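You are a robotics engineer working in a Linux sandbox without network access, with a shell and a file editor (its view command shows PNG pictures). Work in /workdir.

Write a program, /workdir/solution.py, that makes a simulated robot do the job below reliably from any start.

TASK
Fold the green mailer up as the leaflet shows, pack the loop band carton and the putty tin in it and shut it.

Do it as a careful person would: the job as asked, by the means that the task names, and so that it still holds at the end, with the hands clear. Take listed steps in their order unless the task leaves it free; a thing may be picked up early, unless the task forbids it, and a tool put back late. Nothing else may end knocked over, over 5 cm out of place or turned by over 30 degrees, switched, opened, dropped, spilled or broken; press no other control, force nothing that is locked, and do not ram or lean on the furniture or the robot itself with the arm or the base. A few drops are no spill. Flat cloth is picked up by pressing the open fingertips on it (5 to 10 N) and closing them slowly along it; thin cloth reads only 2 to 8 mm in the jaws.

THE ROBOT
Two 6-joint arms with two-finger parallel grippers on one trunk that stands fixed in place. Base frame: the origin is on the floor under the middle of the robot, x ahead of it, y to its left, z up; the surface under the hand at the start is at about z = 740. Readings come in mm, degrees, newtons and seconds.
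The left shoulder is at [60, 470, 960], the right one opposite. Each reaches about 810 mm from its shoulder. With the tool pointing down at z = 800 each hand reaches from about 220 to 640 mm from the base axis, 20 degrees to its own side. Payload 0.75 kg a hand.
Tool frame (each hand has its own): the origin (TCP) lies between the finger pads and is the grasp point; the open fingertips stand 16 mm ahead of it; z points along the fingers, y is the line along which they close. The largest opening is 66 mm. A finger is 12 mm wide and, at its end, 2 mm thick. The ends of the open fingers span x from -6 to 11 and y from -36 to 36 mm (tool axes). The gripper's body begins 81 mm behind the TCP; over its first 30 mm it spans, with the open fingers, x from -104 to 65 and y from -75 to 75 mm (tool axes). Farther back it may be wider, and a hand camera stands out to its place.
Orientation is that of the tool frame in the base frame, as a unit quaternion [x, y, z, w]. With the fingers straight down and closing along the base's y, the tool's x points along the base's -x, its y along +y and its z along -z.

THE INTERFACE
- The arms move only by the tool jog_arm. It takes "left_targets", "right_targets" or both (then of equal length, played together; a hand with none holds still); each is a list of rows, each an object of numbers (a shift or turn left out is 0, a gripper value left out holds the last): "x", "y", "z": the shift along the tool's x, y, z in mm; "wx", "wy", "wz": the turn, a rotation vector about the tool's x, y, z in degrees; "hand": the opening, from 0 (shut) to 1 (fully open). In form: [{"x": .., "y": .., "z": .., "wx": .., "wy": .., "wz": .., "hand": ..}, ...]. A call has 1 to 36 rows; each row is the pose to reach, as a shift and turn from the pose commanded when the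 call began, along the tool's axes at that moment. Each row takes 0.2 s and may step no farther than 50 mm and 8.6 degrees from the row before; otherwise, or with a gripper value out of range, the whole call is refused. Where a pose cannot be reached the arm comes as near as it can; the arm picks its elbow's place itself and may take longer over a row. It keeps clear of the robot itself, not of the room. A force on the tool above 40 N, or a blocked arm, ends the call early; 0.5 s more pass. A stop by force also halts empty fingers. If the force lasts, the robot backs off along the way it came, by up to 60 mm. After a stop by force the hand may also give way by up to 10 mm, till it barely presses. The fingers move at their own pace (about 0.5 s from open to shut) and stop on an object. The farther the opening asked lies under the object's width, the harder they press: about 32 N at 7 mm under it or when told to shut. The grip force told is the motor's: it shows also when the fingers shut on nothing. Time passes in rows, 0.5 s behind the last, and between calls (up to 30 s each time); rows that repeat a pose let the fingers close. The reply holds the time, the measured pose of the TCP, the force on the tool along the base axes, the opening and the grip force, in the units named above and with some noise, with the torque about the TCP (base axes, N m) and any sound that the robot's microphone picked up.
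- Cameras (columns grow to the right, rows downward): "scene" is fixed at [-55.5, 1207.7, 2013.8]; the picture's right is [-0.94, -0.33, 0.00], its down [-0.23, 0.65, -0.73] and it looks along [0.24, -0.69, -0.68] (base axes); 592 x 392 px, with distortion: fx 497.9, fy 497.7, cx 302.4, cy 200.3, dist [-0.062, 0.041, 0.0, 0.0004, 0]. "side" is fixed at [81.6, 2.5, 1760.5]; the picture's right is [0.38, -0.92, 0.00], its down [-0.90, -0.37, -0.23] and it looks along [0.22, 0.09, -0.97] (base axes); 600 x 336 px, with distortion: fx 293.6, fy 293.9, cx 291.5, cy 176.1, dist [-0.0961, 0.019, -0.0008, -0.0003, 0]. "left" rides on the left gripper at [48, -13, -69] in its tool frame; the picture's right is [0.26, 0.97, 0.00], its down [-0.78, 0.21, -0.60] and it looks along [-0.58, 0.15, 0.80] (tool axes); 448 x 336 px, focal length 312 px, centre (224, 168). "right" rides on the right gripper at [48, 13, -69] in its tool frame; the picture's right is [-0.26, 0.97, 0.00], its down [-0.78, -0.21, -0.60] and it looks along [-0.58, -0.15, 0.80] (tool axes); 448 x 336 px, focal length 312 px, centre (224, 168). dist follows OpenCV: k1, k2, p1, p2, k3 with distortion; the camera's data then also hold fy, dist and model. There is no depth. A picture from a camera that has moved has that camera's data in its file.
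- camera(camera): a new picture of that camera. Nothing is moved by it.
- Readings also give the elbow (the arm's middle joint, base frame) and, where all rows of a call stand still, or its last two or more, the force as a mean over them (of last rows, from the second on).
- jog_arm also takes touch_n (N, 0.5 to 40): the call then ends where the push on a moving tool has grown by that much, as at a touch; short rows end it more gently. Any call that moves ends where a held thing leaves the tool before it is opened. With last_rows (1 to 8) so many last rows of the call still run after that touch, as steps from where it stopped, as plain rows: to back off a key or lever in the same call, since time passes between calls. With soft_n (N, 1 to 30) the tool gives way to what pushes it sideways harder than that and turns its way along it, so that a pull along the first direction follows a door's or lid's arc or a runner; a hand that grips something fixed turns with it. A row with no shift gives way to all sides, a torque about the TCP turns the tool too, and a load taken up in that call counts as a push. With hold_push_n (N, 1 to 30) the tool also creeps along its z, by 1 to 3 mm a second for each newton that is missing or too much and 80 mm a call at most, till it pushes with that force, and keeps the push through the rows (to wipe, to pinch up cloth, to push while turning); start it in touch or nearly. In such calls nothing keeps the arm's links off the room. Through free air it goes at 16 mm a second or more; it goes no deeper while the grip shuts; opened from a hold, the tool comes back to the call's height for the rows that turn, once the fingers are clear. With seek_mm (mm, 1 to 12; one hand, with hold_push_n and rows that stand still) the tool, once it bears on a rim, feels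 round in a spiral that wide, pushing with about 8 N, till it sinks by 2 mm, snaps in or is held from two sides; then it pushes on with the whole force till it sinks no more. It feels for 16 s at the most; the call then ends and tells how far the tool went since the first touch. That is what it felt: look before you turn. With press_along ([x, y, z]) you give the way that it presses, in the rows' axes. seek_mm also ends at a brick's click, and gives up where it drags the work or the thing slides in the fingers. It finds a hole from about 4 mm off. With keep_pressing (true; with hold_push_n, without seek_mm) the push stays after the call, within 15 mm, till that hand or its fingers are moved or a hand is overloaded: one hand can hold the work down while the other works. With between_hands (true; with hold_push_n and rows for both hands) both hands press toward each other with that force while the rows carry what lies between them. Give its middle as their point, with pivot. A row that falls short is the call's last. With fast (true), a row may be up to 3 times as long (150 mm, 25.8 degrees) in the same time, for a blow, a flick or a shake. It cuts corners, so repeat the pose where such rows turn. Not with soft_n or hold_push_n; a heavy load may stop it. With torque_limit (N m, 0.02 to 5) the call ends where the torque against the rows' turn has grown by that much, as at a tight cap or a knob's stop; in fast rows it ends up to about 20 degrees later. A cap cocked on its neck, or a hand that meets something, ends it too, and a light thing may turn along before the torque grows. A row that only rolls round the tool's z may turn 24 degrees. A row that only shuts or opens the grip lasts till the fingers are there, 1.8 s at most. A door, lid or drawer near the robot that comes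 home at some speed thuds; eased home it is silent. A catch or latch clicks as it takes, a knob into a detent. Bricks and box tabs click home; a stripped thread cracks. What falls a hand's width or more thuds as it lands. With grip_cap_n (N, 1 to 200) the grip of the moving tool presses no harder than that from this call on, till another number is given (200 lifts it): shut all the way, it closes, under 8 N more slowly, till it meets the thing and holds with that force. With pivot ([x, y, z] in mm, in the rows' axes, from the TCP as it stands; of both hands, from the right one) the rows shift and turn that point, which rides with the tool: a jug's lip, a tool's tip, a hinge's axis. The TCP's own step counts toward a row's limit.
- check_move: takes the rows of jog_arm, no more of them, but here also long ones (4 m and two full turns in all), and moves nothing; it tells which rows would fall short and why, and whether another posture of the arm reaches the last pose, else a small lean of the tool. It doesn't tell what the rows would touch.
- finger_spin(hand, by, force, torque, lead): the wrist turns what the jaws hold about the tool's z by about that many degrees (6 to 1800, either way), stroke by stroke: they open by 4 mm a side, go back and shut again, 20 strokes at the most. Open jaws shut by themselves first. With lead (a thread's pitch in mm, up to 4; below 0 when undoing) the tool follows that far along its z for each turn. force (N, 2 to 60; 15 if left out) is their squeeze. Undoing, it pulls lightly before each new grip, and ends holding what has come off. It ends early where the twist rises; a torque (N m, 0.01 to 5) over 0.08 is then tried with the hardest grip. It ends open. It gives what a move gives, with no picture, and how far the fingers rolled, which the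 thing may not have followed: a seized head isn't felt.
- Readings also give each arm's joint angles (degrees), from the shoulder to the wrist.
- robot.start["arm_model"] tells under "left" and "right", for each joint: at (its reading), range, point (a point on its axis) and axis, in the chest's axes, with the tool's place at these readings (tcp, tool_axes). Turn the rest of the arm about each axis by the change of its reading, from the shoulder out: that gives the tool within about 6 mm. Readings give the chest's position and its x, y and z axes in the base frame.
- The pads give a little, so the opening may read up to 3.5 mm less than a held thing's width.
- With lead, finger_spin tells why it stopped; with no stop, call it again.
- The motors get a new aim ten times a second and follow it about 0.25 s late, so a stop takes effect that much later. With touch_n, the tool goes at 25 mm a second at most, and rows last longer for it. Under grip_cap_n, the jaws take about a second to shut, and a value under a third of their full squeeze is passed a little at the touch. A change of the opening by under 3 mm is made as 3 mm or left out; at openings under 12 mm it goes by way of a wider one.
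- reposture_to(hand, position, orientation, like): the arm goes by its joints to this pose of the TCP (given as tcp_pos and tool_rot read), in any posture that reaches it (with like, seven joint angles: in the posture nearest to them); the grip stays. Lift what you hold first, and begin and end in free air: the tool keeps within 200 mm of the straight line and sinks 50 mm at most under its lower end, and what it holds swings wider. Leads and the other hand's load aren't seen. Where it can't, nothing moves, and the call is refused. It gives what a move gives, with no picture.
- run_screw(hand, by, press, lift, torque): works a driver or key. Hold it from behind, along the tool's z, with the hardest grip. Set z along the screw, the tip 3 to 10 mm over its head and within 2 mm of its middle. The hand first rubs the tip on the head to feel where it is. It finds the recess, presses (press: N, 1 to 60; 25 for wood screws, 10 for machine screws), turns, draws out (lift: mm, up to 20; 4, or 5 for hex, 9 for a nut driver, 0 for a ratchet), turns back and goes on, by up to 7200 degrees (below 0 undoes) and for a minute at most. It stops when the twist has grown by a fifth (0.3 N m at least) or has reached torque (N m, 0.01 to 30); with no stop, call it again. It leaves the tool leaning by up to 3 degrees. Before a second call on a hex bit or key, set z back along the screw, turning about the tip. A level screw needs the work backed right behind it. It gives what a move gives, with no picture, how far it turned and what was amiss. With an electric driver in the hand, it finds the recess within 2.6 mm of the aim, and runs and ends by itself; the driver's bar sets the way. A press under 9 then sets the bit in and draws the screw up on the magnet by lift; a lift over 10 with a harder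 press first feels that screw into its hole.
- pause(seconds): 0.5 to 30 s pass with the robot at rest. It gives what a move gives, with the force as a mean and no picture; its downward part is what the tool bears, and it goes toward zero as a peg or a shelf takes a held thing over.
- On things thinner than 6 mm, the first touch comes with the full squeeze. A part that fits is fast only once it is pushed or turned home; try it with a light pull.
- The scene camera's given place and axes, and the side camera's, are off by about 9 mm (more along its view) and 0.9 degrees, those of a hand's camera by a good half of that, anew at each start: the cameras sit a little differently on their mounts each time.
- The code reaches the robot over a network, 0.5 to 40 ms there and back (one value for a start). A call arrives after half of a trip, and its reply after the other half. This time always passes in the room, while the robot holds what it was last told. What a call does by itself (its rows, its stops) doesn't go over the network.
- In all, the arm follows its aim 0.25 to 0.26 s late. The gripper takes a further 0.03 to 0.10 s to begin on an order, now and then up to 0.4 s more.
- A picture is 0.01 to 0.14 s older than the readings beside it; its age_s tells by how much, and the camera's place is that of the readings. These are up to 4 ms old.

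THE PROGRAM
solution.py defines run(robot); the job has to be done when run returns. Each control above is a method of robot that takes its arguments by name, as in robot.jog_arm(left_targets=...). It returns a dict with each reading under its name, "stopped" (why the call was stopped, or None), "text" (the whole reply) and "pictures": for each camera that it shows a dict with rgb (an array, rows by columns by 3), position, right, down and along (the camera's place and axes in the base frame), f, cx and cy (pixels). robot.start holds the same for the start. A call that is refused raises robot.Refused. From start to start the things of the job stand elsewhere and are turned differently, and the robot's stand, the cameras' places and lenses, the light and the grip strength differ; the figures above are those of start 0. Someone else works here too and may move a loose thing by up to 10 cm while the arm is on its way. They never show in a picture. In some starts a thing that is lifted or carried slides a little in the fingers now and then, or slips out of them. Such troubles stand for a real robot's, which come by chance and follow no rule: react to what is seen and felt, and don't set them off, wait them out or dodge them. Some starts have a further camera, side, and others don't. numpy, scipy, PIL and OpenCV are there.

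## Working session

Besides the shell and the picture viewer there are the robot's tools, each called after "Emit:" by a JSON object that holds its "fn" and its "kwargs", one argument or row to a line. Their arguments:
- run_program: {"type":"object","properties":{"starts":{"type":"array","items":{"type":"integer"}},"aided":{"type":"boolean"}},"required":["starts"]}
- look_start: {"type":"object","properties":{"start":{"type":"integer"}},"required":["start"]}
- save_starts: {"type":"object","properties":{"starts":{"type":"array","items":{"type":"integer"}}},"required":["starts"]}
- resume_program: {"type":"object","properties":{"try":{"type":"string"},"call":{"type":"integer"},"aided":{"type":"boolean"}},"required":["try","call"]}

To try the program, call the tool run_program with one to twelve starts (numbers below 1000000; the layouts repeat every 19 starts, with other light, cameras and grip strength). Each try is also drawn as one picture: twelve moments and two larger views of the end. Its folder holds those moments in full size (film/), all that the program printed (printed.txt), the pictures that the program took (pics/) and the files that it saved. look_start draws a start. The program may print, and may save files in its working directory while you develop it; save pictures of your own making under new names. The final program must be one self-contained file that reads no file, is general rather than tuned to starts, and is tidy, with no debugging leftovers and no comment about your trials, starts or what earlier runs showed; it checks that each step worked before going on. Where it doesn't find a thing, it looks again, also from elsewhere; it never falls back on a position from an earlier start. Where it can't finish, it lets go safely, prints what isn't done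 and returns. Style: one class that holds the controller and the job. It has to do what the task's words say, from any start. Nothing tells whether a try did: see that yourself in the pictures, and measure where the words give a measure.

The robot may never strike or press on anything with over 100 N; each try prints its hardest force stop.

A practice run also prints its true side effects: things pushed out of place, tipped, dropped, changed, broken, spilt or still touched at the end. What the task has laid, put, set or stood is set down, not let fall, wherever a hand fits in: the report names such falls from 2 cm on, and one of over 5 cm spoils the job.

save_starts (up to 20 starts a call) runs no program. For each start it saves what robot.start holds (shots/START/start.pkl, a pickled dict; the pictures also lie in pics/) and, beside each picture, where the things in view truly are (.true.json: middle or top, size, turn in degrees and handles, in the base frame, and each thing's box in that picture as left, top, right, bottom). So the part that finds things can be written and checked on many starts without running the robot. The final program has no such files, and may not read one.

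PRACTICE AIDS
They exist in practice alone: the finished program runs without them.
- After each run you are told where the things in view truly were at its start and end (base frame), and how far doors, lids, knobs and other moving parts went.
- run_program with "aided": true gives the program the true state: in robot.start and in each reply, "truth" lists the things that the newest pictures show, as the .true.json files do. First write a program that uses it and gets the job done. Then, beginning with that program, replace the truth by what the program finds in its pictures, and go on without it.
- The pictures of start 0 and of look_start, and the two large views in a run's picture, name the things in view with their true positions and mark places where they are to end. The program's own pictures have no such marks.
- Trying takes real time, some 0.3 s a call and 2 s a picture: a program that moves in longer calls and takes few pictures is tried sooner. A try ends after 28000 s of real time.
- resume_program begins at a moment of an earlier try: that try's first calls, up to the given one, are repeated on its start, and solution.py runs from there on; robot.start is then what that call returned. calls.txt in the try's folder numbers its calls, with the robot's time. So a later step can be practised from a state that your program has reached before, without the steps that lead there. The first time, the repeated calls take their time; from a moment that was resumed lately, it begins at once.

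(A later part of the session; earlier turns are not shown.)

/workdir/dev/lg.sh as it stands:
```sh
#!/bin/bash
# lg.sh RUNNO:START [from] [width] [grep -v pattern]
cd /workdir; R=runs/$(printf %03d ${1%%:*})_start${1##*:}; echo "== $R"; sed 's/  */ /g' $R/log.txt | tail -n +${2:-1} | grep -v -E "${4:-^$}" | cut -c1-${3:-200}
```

```bash
cd /workdir; cat src/g_job.py src/e_shut.py; grep -h "left hand out of reach" runs/067_start15/log.txt | head -1; sed -n '306,309p' runs/067_start15/calls.txt | cut -c1-600
```

```text
    # ---------------------------------------------------------------- the job

    def attempt(self, step):
        """Does a step; if it goes wrong, lets go and draws the hands back."""
        try:
            step()
        except Failed as trouble:
            self.note('TROUBLE', trouble, self.tsum())
            self.retreat()

    def repeat(self, what, step, done, doubts=()):
        """Does a step and looks at what came of it, up to four times."""
        for _ in range(4):
            self.attempt(step)
            self.inspect(*doubts)
            if done():
                return
            self.note('AGAIN', what)
        raise Failed(what)

    def bring(self, goal):
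        """Slides the mailer to where both hands can work on it."""
        def near():
            return (np.abs(self.box - goal) < (15, 20, 6)).all()

        if not near():
            self.repeat('the mailer is not within reach',
                        lambda: self.shift_mailer(goal + (0, 0, np.clip(goal[2] - self.box[2], -4, 4))), near)

    def make_back(self):
        def step():
            if self.angles['back'] < 5:
                self.bring(FLAT_STATION)
            self.raise_back()

        self.inspect()
        self.repeat('the back wall does not stand', step, lambda: self.angles['back'] > 70,
                    [between('back', 0, 120), between('left wing', -40, 60), *(between(hand + ' back ear', -60, 10) for hand in HANDS)])

    def make_front(self):
        def step():
            self.bring(STATION + (10, 0, 0))
            self.raise_front()

        self.repeat('the front wall does not stand', step, lambda: self.angles['front'] > 70,
                    [between('front', 0, 120), *(between(hand + ' front ear', -60, 10) for hand in HANDS)])

    def ears_in(self, hand):
        return self.angles[hand + ' wall'] > 30 or min(self.angles[f'{hand} {end} ear'] for end in ('front', 'back')) >= 75

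    def rolled(self, hand):
        return self.angles[hand + ' wall'] > 80 and self.angles[hand + ' rim'] + self.angles[hand + ' lining'] > 140

    @staticmethod
    def ear_doubts(hand):
        return [between(f'{hand} {end} ear', -50, 110) for end in ('front', 'back')]

    def make_ears(self, hand):
        for angle in (145, 152, 158):
            if self.ears_in(hand):
                return
            for end in ('front', 'back'):
                if self.angles[f'{hand} {end} ear'] < 75:
                    self.fold_ear(hand, end, angle)
            self.inspect(*self.ear_doubts(hand), hands=[hand])

    def make_side(self, hand):
        if not self.ears_in(hand):
            raise Failed(f'the {hand} ears do not stay in')
        if self.angles['back'] < 85.5:
            self.right_back(hand)
        if not self.rolled(hand):
            self.clicks = 0
        self.fold_side(hand)
        self.seat_rim(hand)

    def holding(self, hand, *steps):
        """Has the other hand do these steps while this one holds the mailer by its front wall."""
        self.clamp(hand)
        self.inspect(hands=[OTHER[hand]])
        for step in steps:
            step(OTHER[hand])
        self.unclamp(hand)

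    def make_left_ears(self):
        self.repeat('the left ears do not stay in', lambda: self.holding('right', self.make_ears),
                    lambda: self.ears_in('left'), self.ear_doubts('left'))

    def roll_side(self, hand):
        """Rolls a side in till it stands and both its tabs have clicked."""
        creases = [hand + part for part in (' wall', ' rim', ' lining')]
        try:
            self.repeat(f'the {hand} side is not rolled in', lambda: self.holding(OTHER[hand], self.make_ears, self.make_side),
                        lambda: self.rolled(hand) and self.clicks >= 2, [[dict(zip(creases, state)) for state in SIDE_STATES]])
        except Failed:
            if not self.rolled(hand):
                raise
            print(f'The {hand} side stands, but its tabs were not heard to click home.')

    def pack_both(self):
        for item in (CARTON, TIN):
            self.repeat(f'the {item.name} is not packed', lambda: self.pack(item), lambda: self.lies_inside(item))
            self.packed.append(item.name)

    def flap_inside(self):
        return self.angles['lid'] > 60 and self.local(self.on('flap', (301, 0, 0), self.angles))[0] > -74

    def shut(self):
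        def step():
            if self.flap_inside():
                return self.press_lid()
            self.fold_flap()
            self.inspect(between('lid', 10, 70), between('flap', 0, 100), hands=['left'])
            self.tuck_flap()
            self.let_up(['right'], 50)

        self.repeat('the wings are not turned in', self.fold_wings,
                    lambda: self.angles['lid'] > 15 and min(self.angles[hand + ' wing'] for hand in HANDS) > 70,
                    [between('lid', 0, 70), *(between(hand + ' wing', -10, 100) for hand in HANDS)])
        self.repeat('the lid is not shut', step, lambda: self.angles['lid'] > 83 and self.flap_inside(), [LID_STATES])

    def clear_place(self):
        for item in (CARTON, TIN):
            self.set_aside(item)

    def stages(self):
        return [('find the mailer', self.survey),
                ('make room for folding', self.clear_place),
                ('stand the back wall up', self.make_back),
                ('stand the front wall up', self.make_front),
                ('fold the left ears in', self.make_left_ears),
                ('fold the right ears in and roll the right side in', lambda: self.roll_side('right')),
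                ('roll the left side in', lambda: self.roll_side('left')),
                ('pack the carton and the tin', self.pack_both),
                ('shut the lid', self.shut),
                ('take the hands away', self.park)]

    def give_up(self):
        """Lets go and draws back; if the hands cannot get away, at least opens them."""
        try:
            self.retreat()
        except Failed:
            for hand in HANDS:
                if not self.load or self.load[0] != hand:
                    self.robot.jog_arm(**{hand + '_targets': [{'hand': 0.6}] * 3})

    def work(self):
        stages = self.stages()
        for k, (_, stage) in enumerate(stages):
            try:
                stage()
            except Failed as trouble:
                self.give_up()
                print(f'Stopped: {trouble}. Not done: {"; ".join(what for what, _ in stages[k:])}.')
                return
        print('The mailer is folded, packed and shut.')


def run(robot):
    MailerPacker(robot).work()

    def rim_pose(self, hand, u=-5.0):
        return self.finger(hand, (u, 94.5 * SIDE[hand], 67), 50, 10)

    def wing_grip(self, hand, wing, lid, gap=0.0, back=0.0):
        side = SIDE[hand]
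        fingers = self.way(-cos(18), -side * sin(18), 0)
        flat = Pose(self.at(208, 117 * side, CARD / 2) - back * fingers, tool_axes(fingers, self.way(0, side, 0)), gap)
        return self.carried(flat, hand + ' wing', {}, {'back': self.angles['back'], 'lid': lid, hand + ' wing': wing})

    def fold_wings(self):
        """Turns both wings in and lowers the lid till the linings hold them."""
        def grips(*states, **more):
            return {hand: [self.wing_grip(hand, self.angles[hand + ' wing'] if wing is None else wing, lid, **more)
                           for wing, lid in states] for hand in HANDS}

        lid = self.angles['lid']
        self.swing(**{hand: self.wing_grip(hand, self.angles[hand + ' wing'], lid, 40, 70) for hand in HANDS})
        self.move(**grips((None, lid), gap=40), speed=80)
        self.pinch(**grips((None, lid)))
        self.note('pinched', self.tsum())
        self.move(**grips(*[(wing, 0) for wing in np.linspace(10, 94, 7)]), speed=40, spin=20, rest=2)
        self.note('turned', self.tsum())
        self.move(**grips(*[(94, lid) for lid in np.linspace(10, 55, 6)]), speed=40, spin=20, rest=2)
        self.note('lowered', self.tsum())
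        self.wait(10)
        self.move(**grips((90, 48)), speed=40)
        self.move(**grips((90, 48), gap=14), rest=3)
        self.note('opened', self.tsum())
        self.withdraw(left=55, right=55)
        self.move(**{hand: self.aim[hand]._replace(p=self.aim[hand].p + self.way(0, 70 * SIDE[hand], 30)) for hand in HANDS})
        self.angles.update({'left wing': 88.0, 'right wing': 88.0, 'lid': 40.0})

    def flap_grip(self, flap, lid, gap=0.0, back=0.0):
        flat = Pose(self.at(280, 69 + back, CARD / 2), tool_axes(self.way(0, -1, 0), self.way(1, 0, 0)), gap)
        return self.carried(flat, 'flap', {}, {'back': self.angles['back'], 'lid': lid, 'flap': flap})

    def fold_flap(self):
        """Breaks the flap's crease, with the other hand on the rim."""
        lid, flap = self.angles['lid'], self.angles['flap']
        self.hold('right', self.rim_pose('right'), 12, left=self.flap_grip(flap, lid, 40, 70))
        self.move(left=self.flap_grip(flap, lid, 40), speed=80)
        self.pinch(left=self.flap_grip(flap, lid))
        self.note('pinched', self.tsum())
        self.move(left=[self.flap_grip(bend, 45 if lid < 52 else 22) for bend in np.linspace(10, 99, 8)], speed=40, spin=25, rest=2)
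        self.note('turned', self.tsum())
        self.wait(10)
        self.move(left=[self.flap_grip(bend, 45) for bend in (90, 75, 60)], speed=40, spin=25)
        self.move(left=self.flap_grip(60, 45, 20), rest=3)
        self.withdraw(left=70)
        self.angles.update({'lid': 45.0, 'flap': 60.0})

    def fork(self, flap, lid, force=0.0, off=0.0, wider=0.0, least_slope=55):
        """The pose with one fingertip on the lid and one on the flap, astride the crease between them."""
        angles = {**self.angles, 'lid': lid, 'flap': flap}
        upper, lower = self.on('lid', (214, -30, 0), angles), self.on('flap', (276, -30, 0), angles)
        square = 180 - lid - flap / 2
        slope, gap = np.clip(square, least_slope, 82), np.linalg.norm(lower - upper) + wider
        across, inward = self.way(-sin(slope), 0, -cos(slope)), self.way(cos(slope), 0, -sin(slope))
        fingers = cos(22) * inward + self.way(0, -sin(22), 0)
        middle = lower - across * gap / 2 if square > slope else upper + across * gap / 2
        return Pose(middle - off * fingers, tool_axes(fingers, self.way(0, 1, 0)), gap,
                    self.way(force * sin(lid), 0, -force * cos(lid)))

    def tuck_flap(self):
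        lid, flap = self.angles['lid'], self.angles['flap']
        held = self.aim['right']._replace(push=-22 * Z)
        self.swing(left=self.fork(flap, lid, off=60))
        self.move(left=self.fork(flap, lid, off=6), right=held, speed=80)
        for state in ((flap, lid, 0), (80, 40, 2), (100, 45, 4), (120, 50, 4.5), (120, 58, 3.5), (114, 66, 2.5), (110, 72, 2.5)):
            pose = self.fork(*state)
            self.move(left=pose, right=held._replace(push=held.push - pose.push * [1, 1, 0]), speed=25, spin=15)
            self.note('pushed', state, self.pose('left').p - pose.p, self.tsum())
        self.move(left=self.fork(110, 72, wider=22, least_slope=68), right=held, speed=25, rest=2)
        self.note('opened', self.tsum())
        pose = self.aim['left']
        self.move(left=[pose._replace(p=pose.p + self.on('lid', (214, 0, 0), {**self.angles, 'lid': lid})
                                      - self.on('lid', (214, 0, 0), {**self.angles, 'lid': 72}), push=-4 * Z)
                        for lid in (75, 82, 91)], speed=25, rest=2)
        self.note('shut', self.tsum())
        self.wait(15)
        self.let_up(['left'], 40)
        self.angles.update({'lid': 88.0, 'flap': 92.0})

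    def press_lid(self):
        """Presses the lid down when its flap is inside the front wall already."""
        def presser(lid, force=0.0):
            tip = self.local(self.on('lid', (220, 0, 0), {**self.angles, 'lid': lid}))
            return self.finger('left', tip, 70, push=-force * Z)

        now = self.angles['lid']
        self.swing(left=raised(presser(now), 50))
        self.move(left=presser(now - 4), speed=80)
        self.move(left=[presser(lid, 6) for lid in np.linspace(now, 91, 4)], speed=25, rest=2)
        self.wait(25)
        self.let_up(['left'], 40)
308 packed l -188,333,90 e -2.2,1.3,6.2 F -2,1,-5 g66  left hand out of reach, approached as far as the arm can: row 18 (row 18: the arm would meet the robot's body; @400,-5,741 y1 t0 LBE:89.5 LFE:89.5 LIW:88.8 LOW:89.6 LWT:90.5
306 652.7 s camera
307 657.3 s jog_arm
308 658.1 s reposture_to
309 658.8 s reposture_to
```

```bash
cd /workdir; for s in 3 4 5 7 8 13 14 15 17 18 20 21; do bash dev/lg.sh 67:$s 1 170 | grep -E "==|SNAP end|GAVE|TROUBLE|AGAIN|detour|force stop|stopped" | head -12; done
```

```text
== runs/067_start3
136 detour left 0.00,30.00,0.00 20 18.80
170 detour right 0.00,-30.00,0.00 20 18.80
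187 detour left 0.00,30.00,0.00 20 18.80
213 detour right 0.00,-30.00,0.00 20 18.80
224 detour right 0.00,-30.00,0.00 20 18.80
304 detour left 0.00,0.00,0.00 20 17.76
330 detour right 0.00,0.00,80.00 20 16.34
343 detour right 0.00,0.00,30.00 20 18.80
356 detour right 0.00,0.00,0.00 2.56 2.10
376 shut l -26,-30,115 e 2.4,-2.9,7.3 F 1,-3,2 g34 | r -6,-93,68 e 1.7,-0.1,-1.0 F 1,1,-1 g0 stopped in row 4 (left hand): the held thing left the tool; the commanded pos
389 SNAP end
== runs/067_start4
119 detour left 0.00,30.00,0.00 20 18.80
145 detour right 0.00,-30.00,0.00 20 18.80
162 detour left 0.00,60.00,0.00 20 17.60
188 detour right 0.00,-60.00,0.00 20 17.60
199 detour right 0.00,-30.00,0.00 20 18.80
279 detour left 0.00,0.00,0.00 20 17.24
305 detour right 0.00,0.00,0.00 19.69 12.72
318 detour right 0.00,0.00,30.00 12.80 11.60
361 SNAP end
== runs/067_start5
91 AGAIN the mailer is not within reach
145 detour left 0.00,30.00,0.00 20 18.80
170 detour right 0.00,-30.00,0.00 20 18.80
187 detour left 0.00,30.00,0.00 20 18.80
213 detour right 0.00,-30.00,0.00 20 18.80
224 detour right 0.00,-30.00,0.00 20 18.80
303 detour left 0.00,0.00,0.00 20 17.87
327 detour right 0.00,0.00,0.00 20 14.58
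351 detour right 0.00,0.00,0.00 2.40 1.28
381 SNAP end
== runs/067_start7
101 back l 101,45,4 e -10.4,3.0,1.0 F 0,1,-1 g0 | r 47,-122,4 e 4.1,-3.8,2.5 F -6,-1,-1 g0 stopped in row 8 (left hand): the force on the tool passed its limit at 40 N (t
101 TROUBLE a hand met something on its way @283,17,742 y15 t0
147 detour left 0.00,30.00,0.00 20 18.80
181 TROUBLE the edge of the card could not be lifted @416,0,741 y-8 t0 BW:88.9 FW:11.7 RBE:-36.1
191 AGAIN the front wall does not stand
196 detour right 0.00,0.00,0.00 3.48 1.10
208 detour right 0.00,-30.00,0.00 20 18.80
225 detour left 0.00,60.00,0.00 20 17.60
251 detour right 0.00,-60.00,0.00 20 17.60
262 detour right 0.00,-30.00,0.00 20 18.80
338 detour left 0.00,0.00,0.00 20 17.64
== runs/067_start8
125 detour left 0.00,30.00,0.00 20 18.80
149 detour right 0.00,-30.00,0.00 20 18.80
166 detour left 0.00,60.00,0.00 20 17.60
192 detour right 0.00,-30.00,0.00 20 18.27
203 detour right 0.00,-30.00,0.00 20 18.80
283 detour left 0.00,0.00,0.00 20 17.16
307 detour right 0.00,0.00,80.00 20 14.74
331 detour right 0.00,0.00,0.00 2.49 1.76
361 SNAP end
== runs/067_start13
141 detour left 0.00,30.00,0.00 20 18.80
175 detour right 0.00,-30.00,0.00 20 18.80
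192 detour left 0.00,60.00,0.00 20 17.60
218 detour right 0.00,-30.00,0.00 20 18.80
229 detour right 0.00,-30.00,0.00 20 18.80
308 detour left 0.00,60.00,0.00 20 17.26
334 detour right 0.00,0.00,80.00 20 14.93
358 detour right 0.00,0.00,0.00 2.59 2.23
378 shut l -26,-30,115 e 0.6,-1.8,5.7 F -2,1,-1 g34 | r -7,-93,68 e 0.6,-0.4,-0.9 F -2,-1,-0 g0 stopped in row 4 (left hand): the held thing left the tool; the commanded 
391 SNAP end
== runs/067_start14
54 AGAIN the mailer is not within reach
97 detour left 0.00,30.00,0.00 20 18.80
121 detour right 0.00,-30.00,0.00 20 18.80
138 detour left 0.00,60.00,0.00 20 17.60
164 detour right 0.00,-60.00,0.00 20 17.60
175 detour right 0.00,-30.00,0.00 20 18.80
252 detour left 0.00,110.00,20.00 10.53 4.30
278 detour right 0.00,0.00,80.00 20 15.97
291 detour right 0.00,0.00,30.00 20 18.80
304 detour right 0.00,0.00,0.00 2.83 2.78
324 shut l -27,-30,115 e -1.4,-2.6,3.9 F -2,1,0 g34 | r -6,-93,68 e 0.1,-0.1,0.2 F -2,-1,-1 g0 stopped in row 4 (left hand): the held thing left the tool; the commanded p
== runs/067_start15
73 AGAIN the mailer is not within reach
116 detour left 0.00,30.00,0.00 20 18.80
151 TROUBLE the edge of the card could not be lifted @417,1,741 y-6 t0 BW:89.5 FW:2.9 RBE:-37.5
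161 AGAIN the front wall does not stand
182 detour right 0.00,-30.00,0.00 20 18.80
199 detour left 0.00,60.00,0.00 20 17.60
225 detour right 0.00,-60.00,0.00 20 17.60
236 detour right 0.00,-30.00,0.00 20 18.80
308 TROUBLE a hand met something on its way @400,-5,741 y1 t0 LBE:89.5 LFE:89.5 LIW:88.8 LOW:89.6 LWT:90.5
317 AGAIN the loop band carton is not packed
321 TROUBLE a hand met something on its way @400,-5,741 y1 t0 LBE:89.5 LFE:89.5 LIW:88.8 LOW:89.6 LWT:90.5
== runs/067_start17
91 AGAIN the mailer is not within reach
145 detour left 0.00,30.00,0.00 20 18.80
171 detour right 0.00,-30.00,0.00 20 18.80
188 detour left 0.00,60.00,0.00 20 17.60
214 detour right 0.00,-30.00,0.00 20 18.26
225 detour right 0.00,-30.00,0.00 20 18.80
303 detour left 0.00,0.00,0.00 20 17.39
317 detour left 0.00,0.00,80.00 13.79 10.50
331 detour right 0.00,0.00,80.00 20 15.61
355 detour right 0.00,0.00,0.00 2.74 1.89
375 shut l -26,-30,115 e 0.3,-2.1,4.5 F -0,1,-0 g33 | r -6,-93,68 e 1.7,-1.1,-0.7 F -5,-3,-0 g0 stopped in row 4 (left hand): the held thing left the tool; the commanded 
== runs/067_start18
99 AGAIN the mailer is not within reach
144 detour left 0.00,30.00,0.00 20 18.80
189 detour right 0.00,-30.00,0.00 20 18.80
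206 detour left 0.00,60.00,0.00 20 17.60
232 detour right 0.00,-60.00,0.00 20 17.60
243 detour right 0.00,-30.00,0.00 20 18.80
320 detour left 0.00,0.00,0.00 9.60 2.29
344 detour right 0.00,0.00,80.00 20 15.80
357 detour right 0.00,0.00,30.00 17.35 15.35
370 detour right 0.00,0.00,0.00 2.34 2.26
390 shut l -26,-30,115 e 3.6,-0.2,6.9 F -1,1,1 g34 | r -6,-94,68 e 0.5,0.2,-1.2 F -2,-1,-1 g0 stopped in row 4 (left hand): the held thing left the tool; the commanded po
== runs/067_start20
106 detour left 0.00,30.00,0.00 20 18.80
139 detour right 0.00,-30.00,0.00 20 18.80
156 detour left 0.00,30.00,0.00 20 17.72
182 detour right 0.00,-30.00,0.00 20 18.80
193 detour right 0.00,-30.00,0.00 20 18.80
272 detour left 0.00,0.00,0.00 20 19.92
296 detour right 0.00,0.00,80.00 20 16.22
309 detour right 0.00,0.00,30.00 20 18.80
322 detour right 0.00,0.00,0.00 2.32 1.36
352 SNAP end
== runs/067_start21
89 AGAIN the mailer is not within reach
133 detour left 0.00,30.00,0.00 20 18.80
169 detour right 0.00,-30.00,0.00 20 18.80
186 detour left 0.00,60.00,0.00 20 17.60
212 detour right 0.00,-60.00,0.00 20 17.60
299 detour left 0.00,0.00,0.00 10.12 4.62
325 detour right 0.00,0.00,80.00 20 16.46
379 SNAP end
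```

```bash
cd /workdir; cat src/c_calib.py src/c_see.py
```

```text
    # ---------------------------------------------------------------- finding the flat blank

    def look(self, hand):
        picture = self.robot.camera(camera=hand)['pictures'][hand]
        green = greenness(picture['rgb'])
        level = max(0.15, np.median(green[green > 0.1])) if (green > 0.1).any() else 0.3
        q, usable = self.joints(hand), np.float32(self.clear_view.get(hand, 1))
        votes = (np.where(green > 0.4 * level, 1, -1) * usable)[1::3, 1::3]
        return dict(picture, hand=hand, q=q, camera=self.true_camera(hand, q), green=green / level,
                    chroma=chroma(picture['rgb']), usable=usable, votes=votes)

    def find_blank(self, views):
        """Place and heading of the flat blank from (picture, camera) pairs, and how well it fits."""
        cell = 4.0
        xs, ys = np.arange(-150, 800, cell), np.arange(-700, 700, cell)
        grid = np.stack([*np.meshgrid(xs, ys), np.full((len(ys), len(xs)), TABLE + CARD)], -1)
        votes = np.zeros(grid.shape[:2], np.float32)
        for picture, camera in views:
            green, light = greenness(picture['rgb']), picture['rgb'].mean(-1)
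            card = green > 0.1
            level = np.median(light[card]) if card.sum() > 200 else 80.0
            vote = card.astype(np.float32) - (~card & (light > 1.15 * level))
            votes += sample(vote, project(picture, *camera, grid)) * ((grid - camera[0]) @ camera[1][:, 2] > 50)
        votes, best = np.clip(votes, -1, 1), (0.0, None)
        for heading in np.arange(-60, 61, 2.0):
            shape = np.zeros((171, 171), np.uint8)
            corners = OUTLINE @ about_z(np.radians(heading))[:2, :2].T / cell + 85
            cv2.fillPoly(shape, [np.int32(np.round(corners * 8))], 1, shift=3)
            template = 2.0 * shape - cv2.dilate(shape, np.ones((11, 11), np.uint8))
            score = cv2.matchTemplate(votes, template.astype(np.float32), cv2.TM_CCORR) / np.abs(template).sum()
            row, column = np.unravel_index(score.argmax(), score.shape)
            if score.max() > best[0]:
                best = score.max(), np.array([xs[column + 85], ys[row + 85], heading])
        return best[1], best[0]

    def trace_outline(self, picture, ranges):
        """Fits a hand camera's pose to the flat blank's outline; gives the edge points found."""
        points, ways = (np.column_stack([a, np.zeros(len(a))]) for a in edge_points(OUTLINE, 3.0))
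        points, outward = points + CARD * Z, np.cross(Z, ways)
        usable = self.clear_view[picture['hand']].astype(np.float32)
        place, axes = self.true_camera(picture['hand'], picture['q'])
        unhidden = past_stand(place, self.at(0, 0, 0) + self.way(*points.T).T)
        place, axes = self.local(place), about_z(-np.radians(self.box[2])) @ axes
        pivot, x = place - 100 * axes[:, 2], np.zeros(6)

        def camera(x):
            R = turn(x[3:] / 3.5)
            return pivot + R @ (place - pivot) + x[:3], R @ axes

        for reach in ranges:
            pixels, normals = edge_normals(picture, camera(x), points, ways, outward)
            shifts = np.arange(-reach - 2, reach + 2.1, 0.5)
            line = pixels[:, None] + shifts[:, None] * normals[:, None]
            g, free = sample(picture['green'], line), sample(usable, line) > 0.99
            falls = ((g[:, 4:-5] >= 0.5) & (g[:, 5:-4] < 0.5) & (g[:, :-9] > 0.6) & (g[:, 9:] < 0.35)
                     & free[:, :-9] & free[:, 9:])
            shift = shifts[4:-5][np.where(falls, np.abs(shifts[4:-5]), np.inf).argmin(1)] + 0.25
            ahead = unhidden & ((points - camera(x)[0]) @ camera(x)[1][:, 2] > 30)
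            found = falls.any(1) & ahead
            if reach <= 5:
                fine, height = half_level(picture['chroma'], pixels + shift[:, None] * normals, normals)
                shift, found = shift + fine, found & (height > 8)
            if found.sum() < 30:
                return None
            seen, edges, normals = points[found], (pixels + shift[:, None] * normals)[found], normals[found]
            fit = least_squares(
                lambda x: np.append(((project(picture, *camera(x), seen) - edges) * normals).sum(1), x * reach / 150),
                x, loss='cauchy', f_scale=max(0.5, reach / 4))
            x = fit.x
        good = np.flatnonzero(np.abs(fit.fun[:-6]) < 1)
        in_view = (sample(usable, pixels) > 0.99) & ahead
        if len(good) < max(40, 0.6 * in_view.sum()):
            return None
        good = good[np.linspace(0, len(good) - 1, 40).astype(int)]
        return dict(picture, points=seen[good], edges=edges[good], normals=normals[good])

    def trace_fingers(self, hand, pictures):
        """Finds the open fingers' outlines, and with them where the camera sits on the hand."""
        backdrop = cv2.GaussianBlur(np.max([p['chroma'] for p in pictures], 0), (0, 0), 0.6)
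        dark = np.max([p['rgb'].mean(-1) for p in pictures], 0)
        fingers = (backdrop < 0.35 * np.percentile(backdrop, 70)) & (dark < 0.75 * np.percentile(dark, 90))
        self.clear_view[hand] = ~ndimage.binary_dilation(ndimage.binary_opening(fingers, iterations=2), iterations=4)
        t = np.linspace(0.2, 0.8, 6)[:, None]
        lines = np.vstack([FINGER_LINES, FINGER_LINES * [1, -1, 1]])
        points = np.vstack([a + t * (b - a) for a, b in lines])
        ways = np.repeat([unit(b - a) for a, b in lines], len(t), 0)
        inward = np.repeat([X, -Z, -X] * 2, len(t), 0)
        place, axes = self.mount[hand]
        picture = pictures[0]
        pixels, normals = edge_normals(picture, (place, axes), points, ways, inward)
        shifts = np.stack(np.meshgrid(*[np.arange(-15, 15.1, 1.0)] * 3), -1).reshape(-1, 1, 3)
        tries = project(picture, place, axes, points - shifts)
        soft = cv2.GaussianBlur(backdrop, (0, 0), 2.0)
        x = shifts[(sample(soft, tries - 3 * normals) - sample(soft, tries + 3 * normals)).sum(1).argmax(), 0]
        for _ in range(4):
            pixels, normals = edge_normals(picture, (place + x, axes), points, ways, inward)
            shift, height = half_level(backdrop, pixels, normals)
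            found = height > 8
            edges = pixels + np.clip(shift, -3, 3)[:, None] * normals
            fit = least_squares(lambda x: ((project(picture, place + x, axes, points) - edges) * normals).sum(1)[found],
                                x, loss='soft_l1')
            x = fit.x
        if found.mean() < 0.7 or np.median(np.abs(fit.fun)) > 2:
            return False
        self.errors[hand][12:15] = x
        self.sightings.append(dict(picture, q=None, points=points[found], edges=edges[found], normals=normals[found]))
        return True

    def adjust(self):
        """Fits both arms' errors and the blank's place to all sightings."""
        spread = np.tile([3, 2, 2, 3, 3, 3, 3, 3, 3, 0.5, 0.5, 0.5, 6, 6, 6, 0.3, 0.3, 0.3], 2)

        def misses(x):
            errors, heading = dict(zip(HANDS, x[:36].reshape(2, 18))), about_z(np.radians(x[38]))
            parts = [0.6 * x[:36] / spread]
            for s in self.sightings:
                e, points = errors[s['hand']], s['points']
                if s['q'] is None:
                    place, axes = self.mount[s['hand']]
                    camera = place + e[12:15], turn(e[15:18]) @ axes
                else:
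                    camera, points = self.true_camera(s['hand'], s['q'], e), points @ heading.T + [*x[36:38], TABLE]
                parts.append(((project(s, *camera, points) - s['edges']) * s['normals']).sum(1) * 0.5)
            return np.concatenate(parts)

        fit = least_squares(misses, np.concatenate([self.errors['left'], self.errors['right'], self.box]), method='lm')
        self.errors, self.box = dict(zip(HANDS, fit.x[:36].reshape(2, 18))), fit.x[36:]
        for hand in HANDS:
            self.aim[hand] = self.pose(hand)._replace(gap=self.aim[hand].gap)
        return 2 * np.sqrt(np.mean(fit.fun[36:] ** 2))

    def view_pose(self, hand, spot, distance, tilt, heading, roll):
        """The hand's pose from which its camera sees the spot in the middle of the picture."""
        outward = np.arctan2(*(spot - shoulder(hand))[1::-1]) + np.radians(SIDE[hand] * heading)
        R = about_z(outward) @ turn(-tilt * Y) @ turn(SIDE[hand] * roll * Z) @ tool_axes(-Z, -X)
        place, axes = self.mount[hand]
        return Pose(spot - distance * R @ axes[:, 2] + R @ (TIP - place), R, OPENING)

    def park_pose(self, hand):
        return Pose(np.array([340.0, 400.0 * SIDE[hand], 980.0]), tool_axes(-Z, -X), OPENING)

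    def park(self):
        self.swing(**{hand: self.park_pose(hand) for hand in HANDS})

    def survey(self):
        """Finds the blank and, by looking at it from many sides, the errors of arms and cameras."""
        for hand in HANDS:
            self.anchor(hand)
        for attempt in range(4):
            self.errors, self.sightings, self.clear_view = {hand: np.zeros(18) for hand in HANDS}, [], {}
            self.aim = {hand: self.pose(hand) for hand in HANDS}
            views = []
            for hand in HANDS if attempt else ():
                self.travel(hand, self.view_pose(hand, np.array([360.0, 60 * SIDE[hand], TABLE]), 420, 0, 0, 0))
                picture = self.look(hand)
                views.append((picture, picture['camera']))
            self.park()
            for name in set(self.robot.start['pictures']) - set(HANDS):
                picture = self.robot.camera(camera=name)['pictures'][name]
                views.append((picture, camera_pose(picture)))
            self.box, score = self.find_blank(views)
            self.note('blank', self.box, score)
            if score > 0.4 and all(self.calibrate(hand) for hand in HANDS):
                return
        raise Failed('the flat mailer was not found')

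    def calibrate(self, hand):
        """Looks at the blank from many sides with one hand; tells whether all pictures agree."""
        pictures = []
        for u, v, distance, *angles in SURVEY_VIEWS:
            for step in (0, 25, 50, 75):
                spot = self.at(u, SIDE[hand] * v, 0) + step * SIDE[hand] * Y
                pose = self.view_pose(hand, np.append(max(spot[0], 290), spot[1:]), distance, *angles)
                pose.p[:] += max(0, 25 - self.room(pose)) * (X + Z) + max(0, TABLE + 60 - pose.p[2]) * Z
                if self.joints_for(hand, pose) is not None:
                    self.swing(**{hand: pose})
                    pictures.append(self.look(hand))
                    break
        self.swing(**{hand: self.park_pose(hand)})
        if len(pictures) < 5 or not self.trace_fingers(hand, pictures):
            return False
        traced, miss = [], np.inf
        for k in list(range(len(pictures))) * 2:
            sighting = k not in traced and self.trace_outline(pictures[k], (45, 30, 20, 12, 8, 5, 3, 3))
            if sighting:
                self.sightings.append(sighting)
                traced.append(k)
                miss = self.adjust()
        self.note('traced', len(traced), len(pictures), miss)
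        return len(traced) >= max(5, len(pictures) - 2) and miss < 0.7


    # ---------------------------------------------------------------- following the mailer as it is folded

    def camera_on(self, picture, box):
        """A picture's camera in the frame of a mailer that lies at box."""
        place, axes = picture['camera']
        back = about_z(-np.radians(box[2]))
        return back @ (place - [*box[:2], TABLE]), back @ axes

    def match_edges(self, picture, box, shape, reach, among=True):
        """The card's edges that should show in a picture, and where green ends near each (nan if nowhere)."""
        place, axes = camera = self.camera_on(picture, box)
        points = borders(shape)
        pixels = project(picture, *camera, points)
        which = np.flatnonzero(among & (sample(picture['usable'], pixels) > 0.99) & ((points - place) @ axes[:, 2] > 30))
        if not len(which):
            return which, np.zeros((0, 2)), np.zeros((0, 2)), np.zeros(0)
        points, pixels = points[which], pixels[which]
        normals = (project(picture, *camera, borders(shape, which, 0.5)) - pixels)[:, ::-1] * [-1, 1]
        normals /= np.linalg.norm(normals, axis=1)[:, None] + 1e-9
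        beside = pixels[:, None] + np.array([-2.4, -1.0, 1.0, 2.4])[:, None] * normals[:, None]
        depth, green = (a.reshape(-1, 4) for a in cast(shape, place, rays_of(picture, axes, beside)))
        shows = ((green[:, 0] == green[:, 1]) & (green[:, 1] != green[:, 2]) & (green[:, 2] == green[:, 3])
                 & (np.abs(depth[:, 1:3].min(1) - np.linalg.norm(points - place, axis=1)) < 8))
        which, pixels, normals = which[shows], pixels[shows], (normals * np.where(green[:, :1], 1, -1))[shows]
        shifts = np.arange(-reach - 2, reach + 2.1, 0.5)
        line = pixels[:, None] + shifts[:, None] * normals[:, None]
        g, free = sample(picture['green'], line), sample(picture['usable'], line) > 0.99
        falls = ((g[:, 4:-5] >= 0.45) & (g[:, 5:-4] < 0.45) & (g[:, :-9] > 0.55) & (g[:, 7:-2] < 0.35)
                 & free[:, :-9] & free[:, 9:])
        shift = shifts[4:-5][np.where(falls, np.abs(shifts[4:-5]), np.inf).argmin(1)] + 0.25
        profile = sample(picture['chroma'], pixels[:, None] + (shift[:, None] + np.arange(-2.5, 2.6, 0.5))[..., None] * normals[:, None])
        slope = np.maximum(-np.diff(profile), 0) ** 2 + 1e-6
        shift += slope @ np.arange(-2.25, 2.3, 0.5) / slope.sum(1)
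        return which, pixels, normals, np.where(falls.any(1), shift, np.nan)

    def fit_mailer(self, pictures, box, angles, doubts, ranges=(16, 10, 6, 4, 3)):
        """Fits the mailer's place and the creases named in doubts (degrees) to the edges in the pictures.

        Gives place, angles and the share of the edges that were found.
        """
        names = list(doubts)
        start = np.array([*box, *(angles[name] for name in names)], float)
        spread, x = np.array([8, 8, 2.5, *doubts.values()], float), start.copy()
        for reach in ranges:
            states = [x] + [x + 0.1 * step for step in np.eye(len(x))]
            shapes = [shaped({**angles, **dict(zip(names, state[3:]))}) for state in states]
            slopes, misses = [], []
            for picture in pictures:
                which, pixels, normals, shift = self.match_edges(picture, x[:3], shapes[0], reach)
                moved = [project(picture, *self.camera_on(picture, state[:3]), borders(shape, which))
                         for state, shape in zip(states[1:], shapes[1:])]
                slopes.append(10 * ((np.array(moved) - pixels) * normals).sum(-1).T)
                misses.append(shift)
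            slopes, misses = np.vstack(slopes), np.concatenate(misses)
            expected, found = len(misses), ~np.isnan(misses)
            slopes, misses, step = slopes[found], misses[found], np.zeros(len(x))
            for scale in np.geomspace(reach / 2, max(0.6, reach / 8), 8):
                weights = 0.25 / (1 + ((misses - slopes @ step) / scale) ** 2) / max(1.0, scale)
                normal = slopes.T @ (weights[:, None] * slopes) + np.diag(spread ** -2)
                step = np.linalg.solve(normal, slopes.T @ (weights * misses) + (start - x) / spread ** 2)
            x = x + step
        share = (np.abs(misses - slopes @ step) < 1.5).sum() / max(expected, 60)
        return x[:3], {**angles, **dict(zip(names, x[3:]))}, share

    def cover(self, pictures, box, shape):
        """How much more green than other things the mailer's silhouette covers, in cells of three by three pixels."""
        corners = np.einsum('nij,nj->ni', shape[0][CORNER_PANELS], CORNERS) + shape[1][CORNER_PANELS]
        corners, total = corners @ turn(box[2] * Z).T + [*box[:2], TABLE], 0.0
        for picture in pictures:
            cells = np.int32(np.clip(project(picture, *picture['camera'], corners) - 1, -3000, 3000) * 8 / 3)
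            mask = np.zeros(picture['votes'].shape, np.uint8)
            for outline in np.split(cells, np.flatnonzero(np.diff(CORNER_PANELS)) + 1):
                cv2.fillPoly(mask, [outline], 1, shift=3)
            total += (mask * picture['votes']).sum()
        return total

    def scan(self, pictures, box, angles, guesses):
        """The angles with that guess, about some of the creases, at which the panels on them fit the pictures best."""
        family = list(guesses[0])
        for child, panel in PANELS.items():
            family += [child] * (panel.parent in family)
        among = np.isin(BORDERS[:, 0], [list(PANELS).index(member) for member in family])

        def score(guess):
            shape = shaped({**angles, **guess})
            shifts = np.concatenate([self.match_edges(picture, box, shape, 4, among)[3] for picture in pictures])
            return (np.nan_to_num(1 - 0.2 * np.abs(shifts), nan=-0.4).sum() + 0.3 * self.cover(pictures, box, shape)
                    - 0.02 * sum(abs(angle - angles[name]) for name, angle in guess.items()))

        return {**angles, **max(guesses, key=score)}

    def search_mailer(self, pictures, box, angles):
        """The place, within reach of a shove from box, at which the mailer's silhouette fits best."""
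        shape = shaped(angles)
        for span, count in ((120, 9), (30, 5), (12, 5), (5, 3)):
            steps = np.stack(np.meshgrid(*[np.linspace(-span, span, count)] * 3), -1).reshape(-1, 3) * [1, 1, 0.4]
            box = max(box + steps, key=lambda place: self.cover(pictures, place, shape))
        return box

    def watch_pose(self, hand, tilt=5.0, distance=350.0):
        return self.view_pose(hand, self.at(0, 50 * SIDE[hand], 20), distance, tilt, 0, 0)

    def fit_pictures(self, pictures, box, doubts):
        """Place, angles and the share of edges found; doubts holds lists of guesses, of which one each is right."""
        named = {name for guesses in doubts for name in guesses[0]}
        loose = {name: 4.0 for name, angle in self.angles.items()
                 if abs(angle) > 3 or name in named or self.angles.get(PANELS[name].parent, 0) > 30}
        box, angles, share = self.fit_mailer(pictures, box, self.angles, loose)
        if doubts:
            for guesses in list(doubts) * min(2, len(doubts)):
                angles = self.scan(pictures, box, angles, guesses)
            box, angles, share = self.fit_mailer(pictures, box, angles, loose, (8, 5, 4, 3))
        return box, angles, share

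    def locate(self, doubts, hands):
        """Looks at the mailer from where the hands are and renews its place and angles; tells if they fit."""
        pictures = [self.look(hand) for hand in hands]
        fit = self.fit_pictures(pictures, self.box, doubts)
        if fit[2] < 0.55:
            found = self.search_mailer(pictures, self.box, self.angles)
            fit = max(fit, self.fit_pictures(pictures, found, doubts), key=lambda fit: fit[2])
        if fit[2] > 0.35:
            self.box, self.angles = fit[:2]
        self.located({name for guesses in doubts for name in guesses[0]}, fit[2])
        return fit[2] > 0.35

    def inspect(self, *doubts, hands=HANDS):
        """Looks at the mailer from above; if the pictures do not fit, again from elsewhere and with every crease in doubt."""
        for tilt, distance in ((5, 350), (-15, 400), (15, 420)):
            self.swing(**{hand: self.watch_pose(hand, tilt, distance) for hand in hands})
            if self.locate(doubts, hands):
                return
            doubts = [between(name, -40, 120) for name in self.angles]
        raise Failed('the mailer was lost from sight')
```

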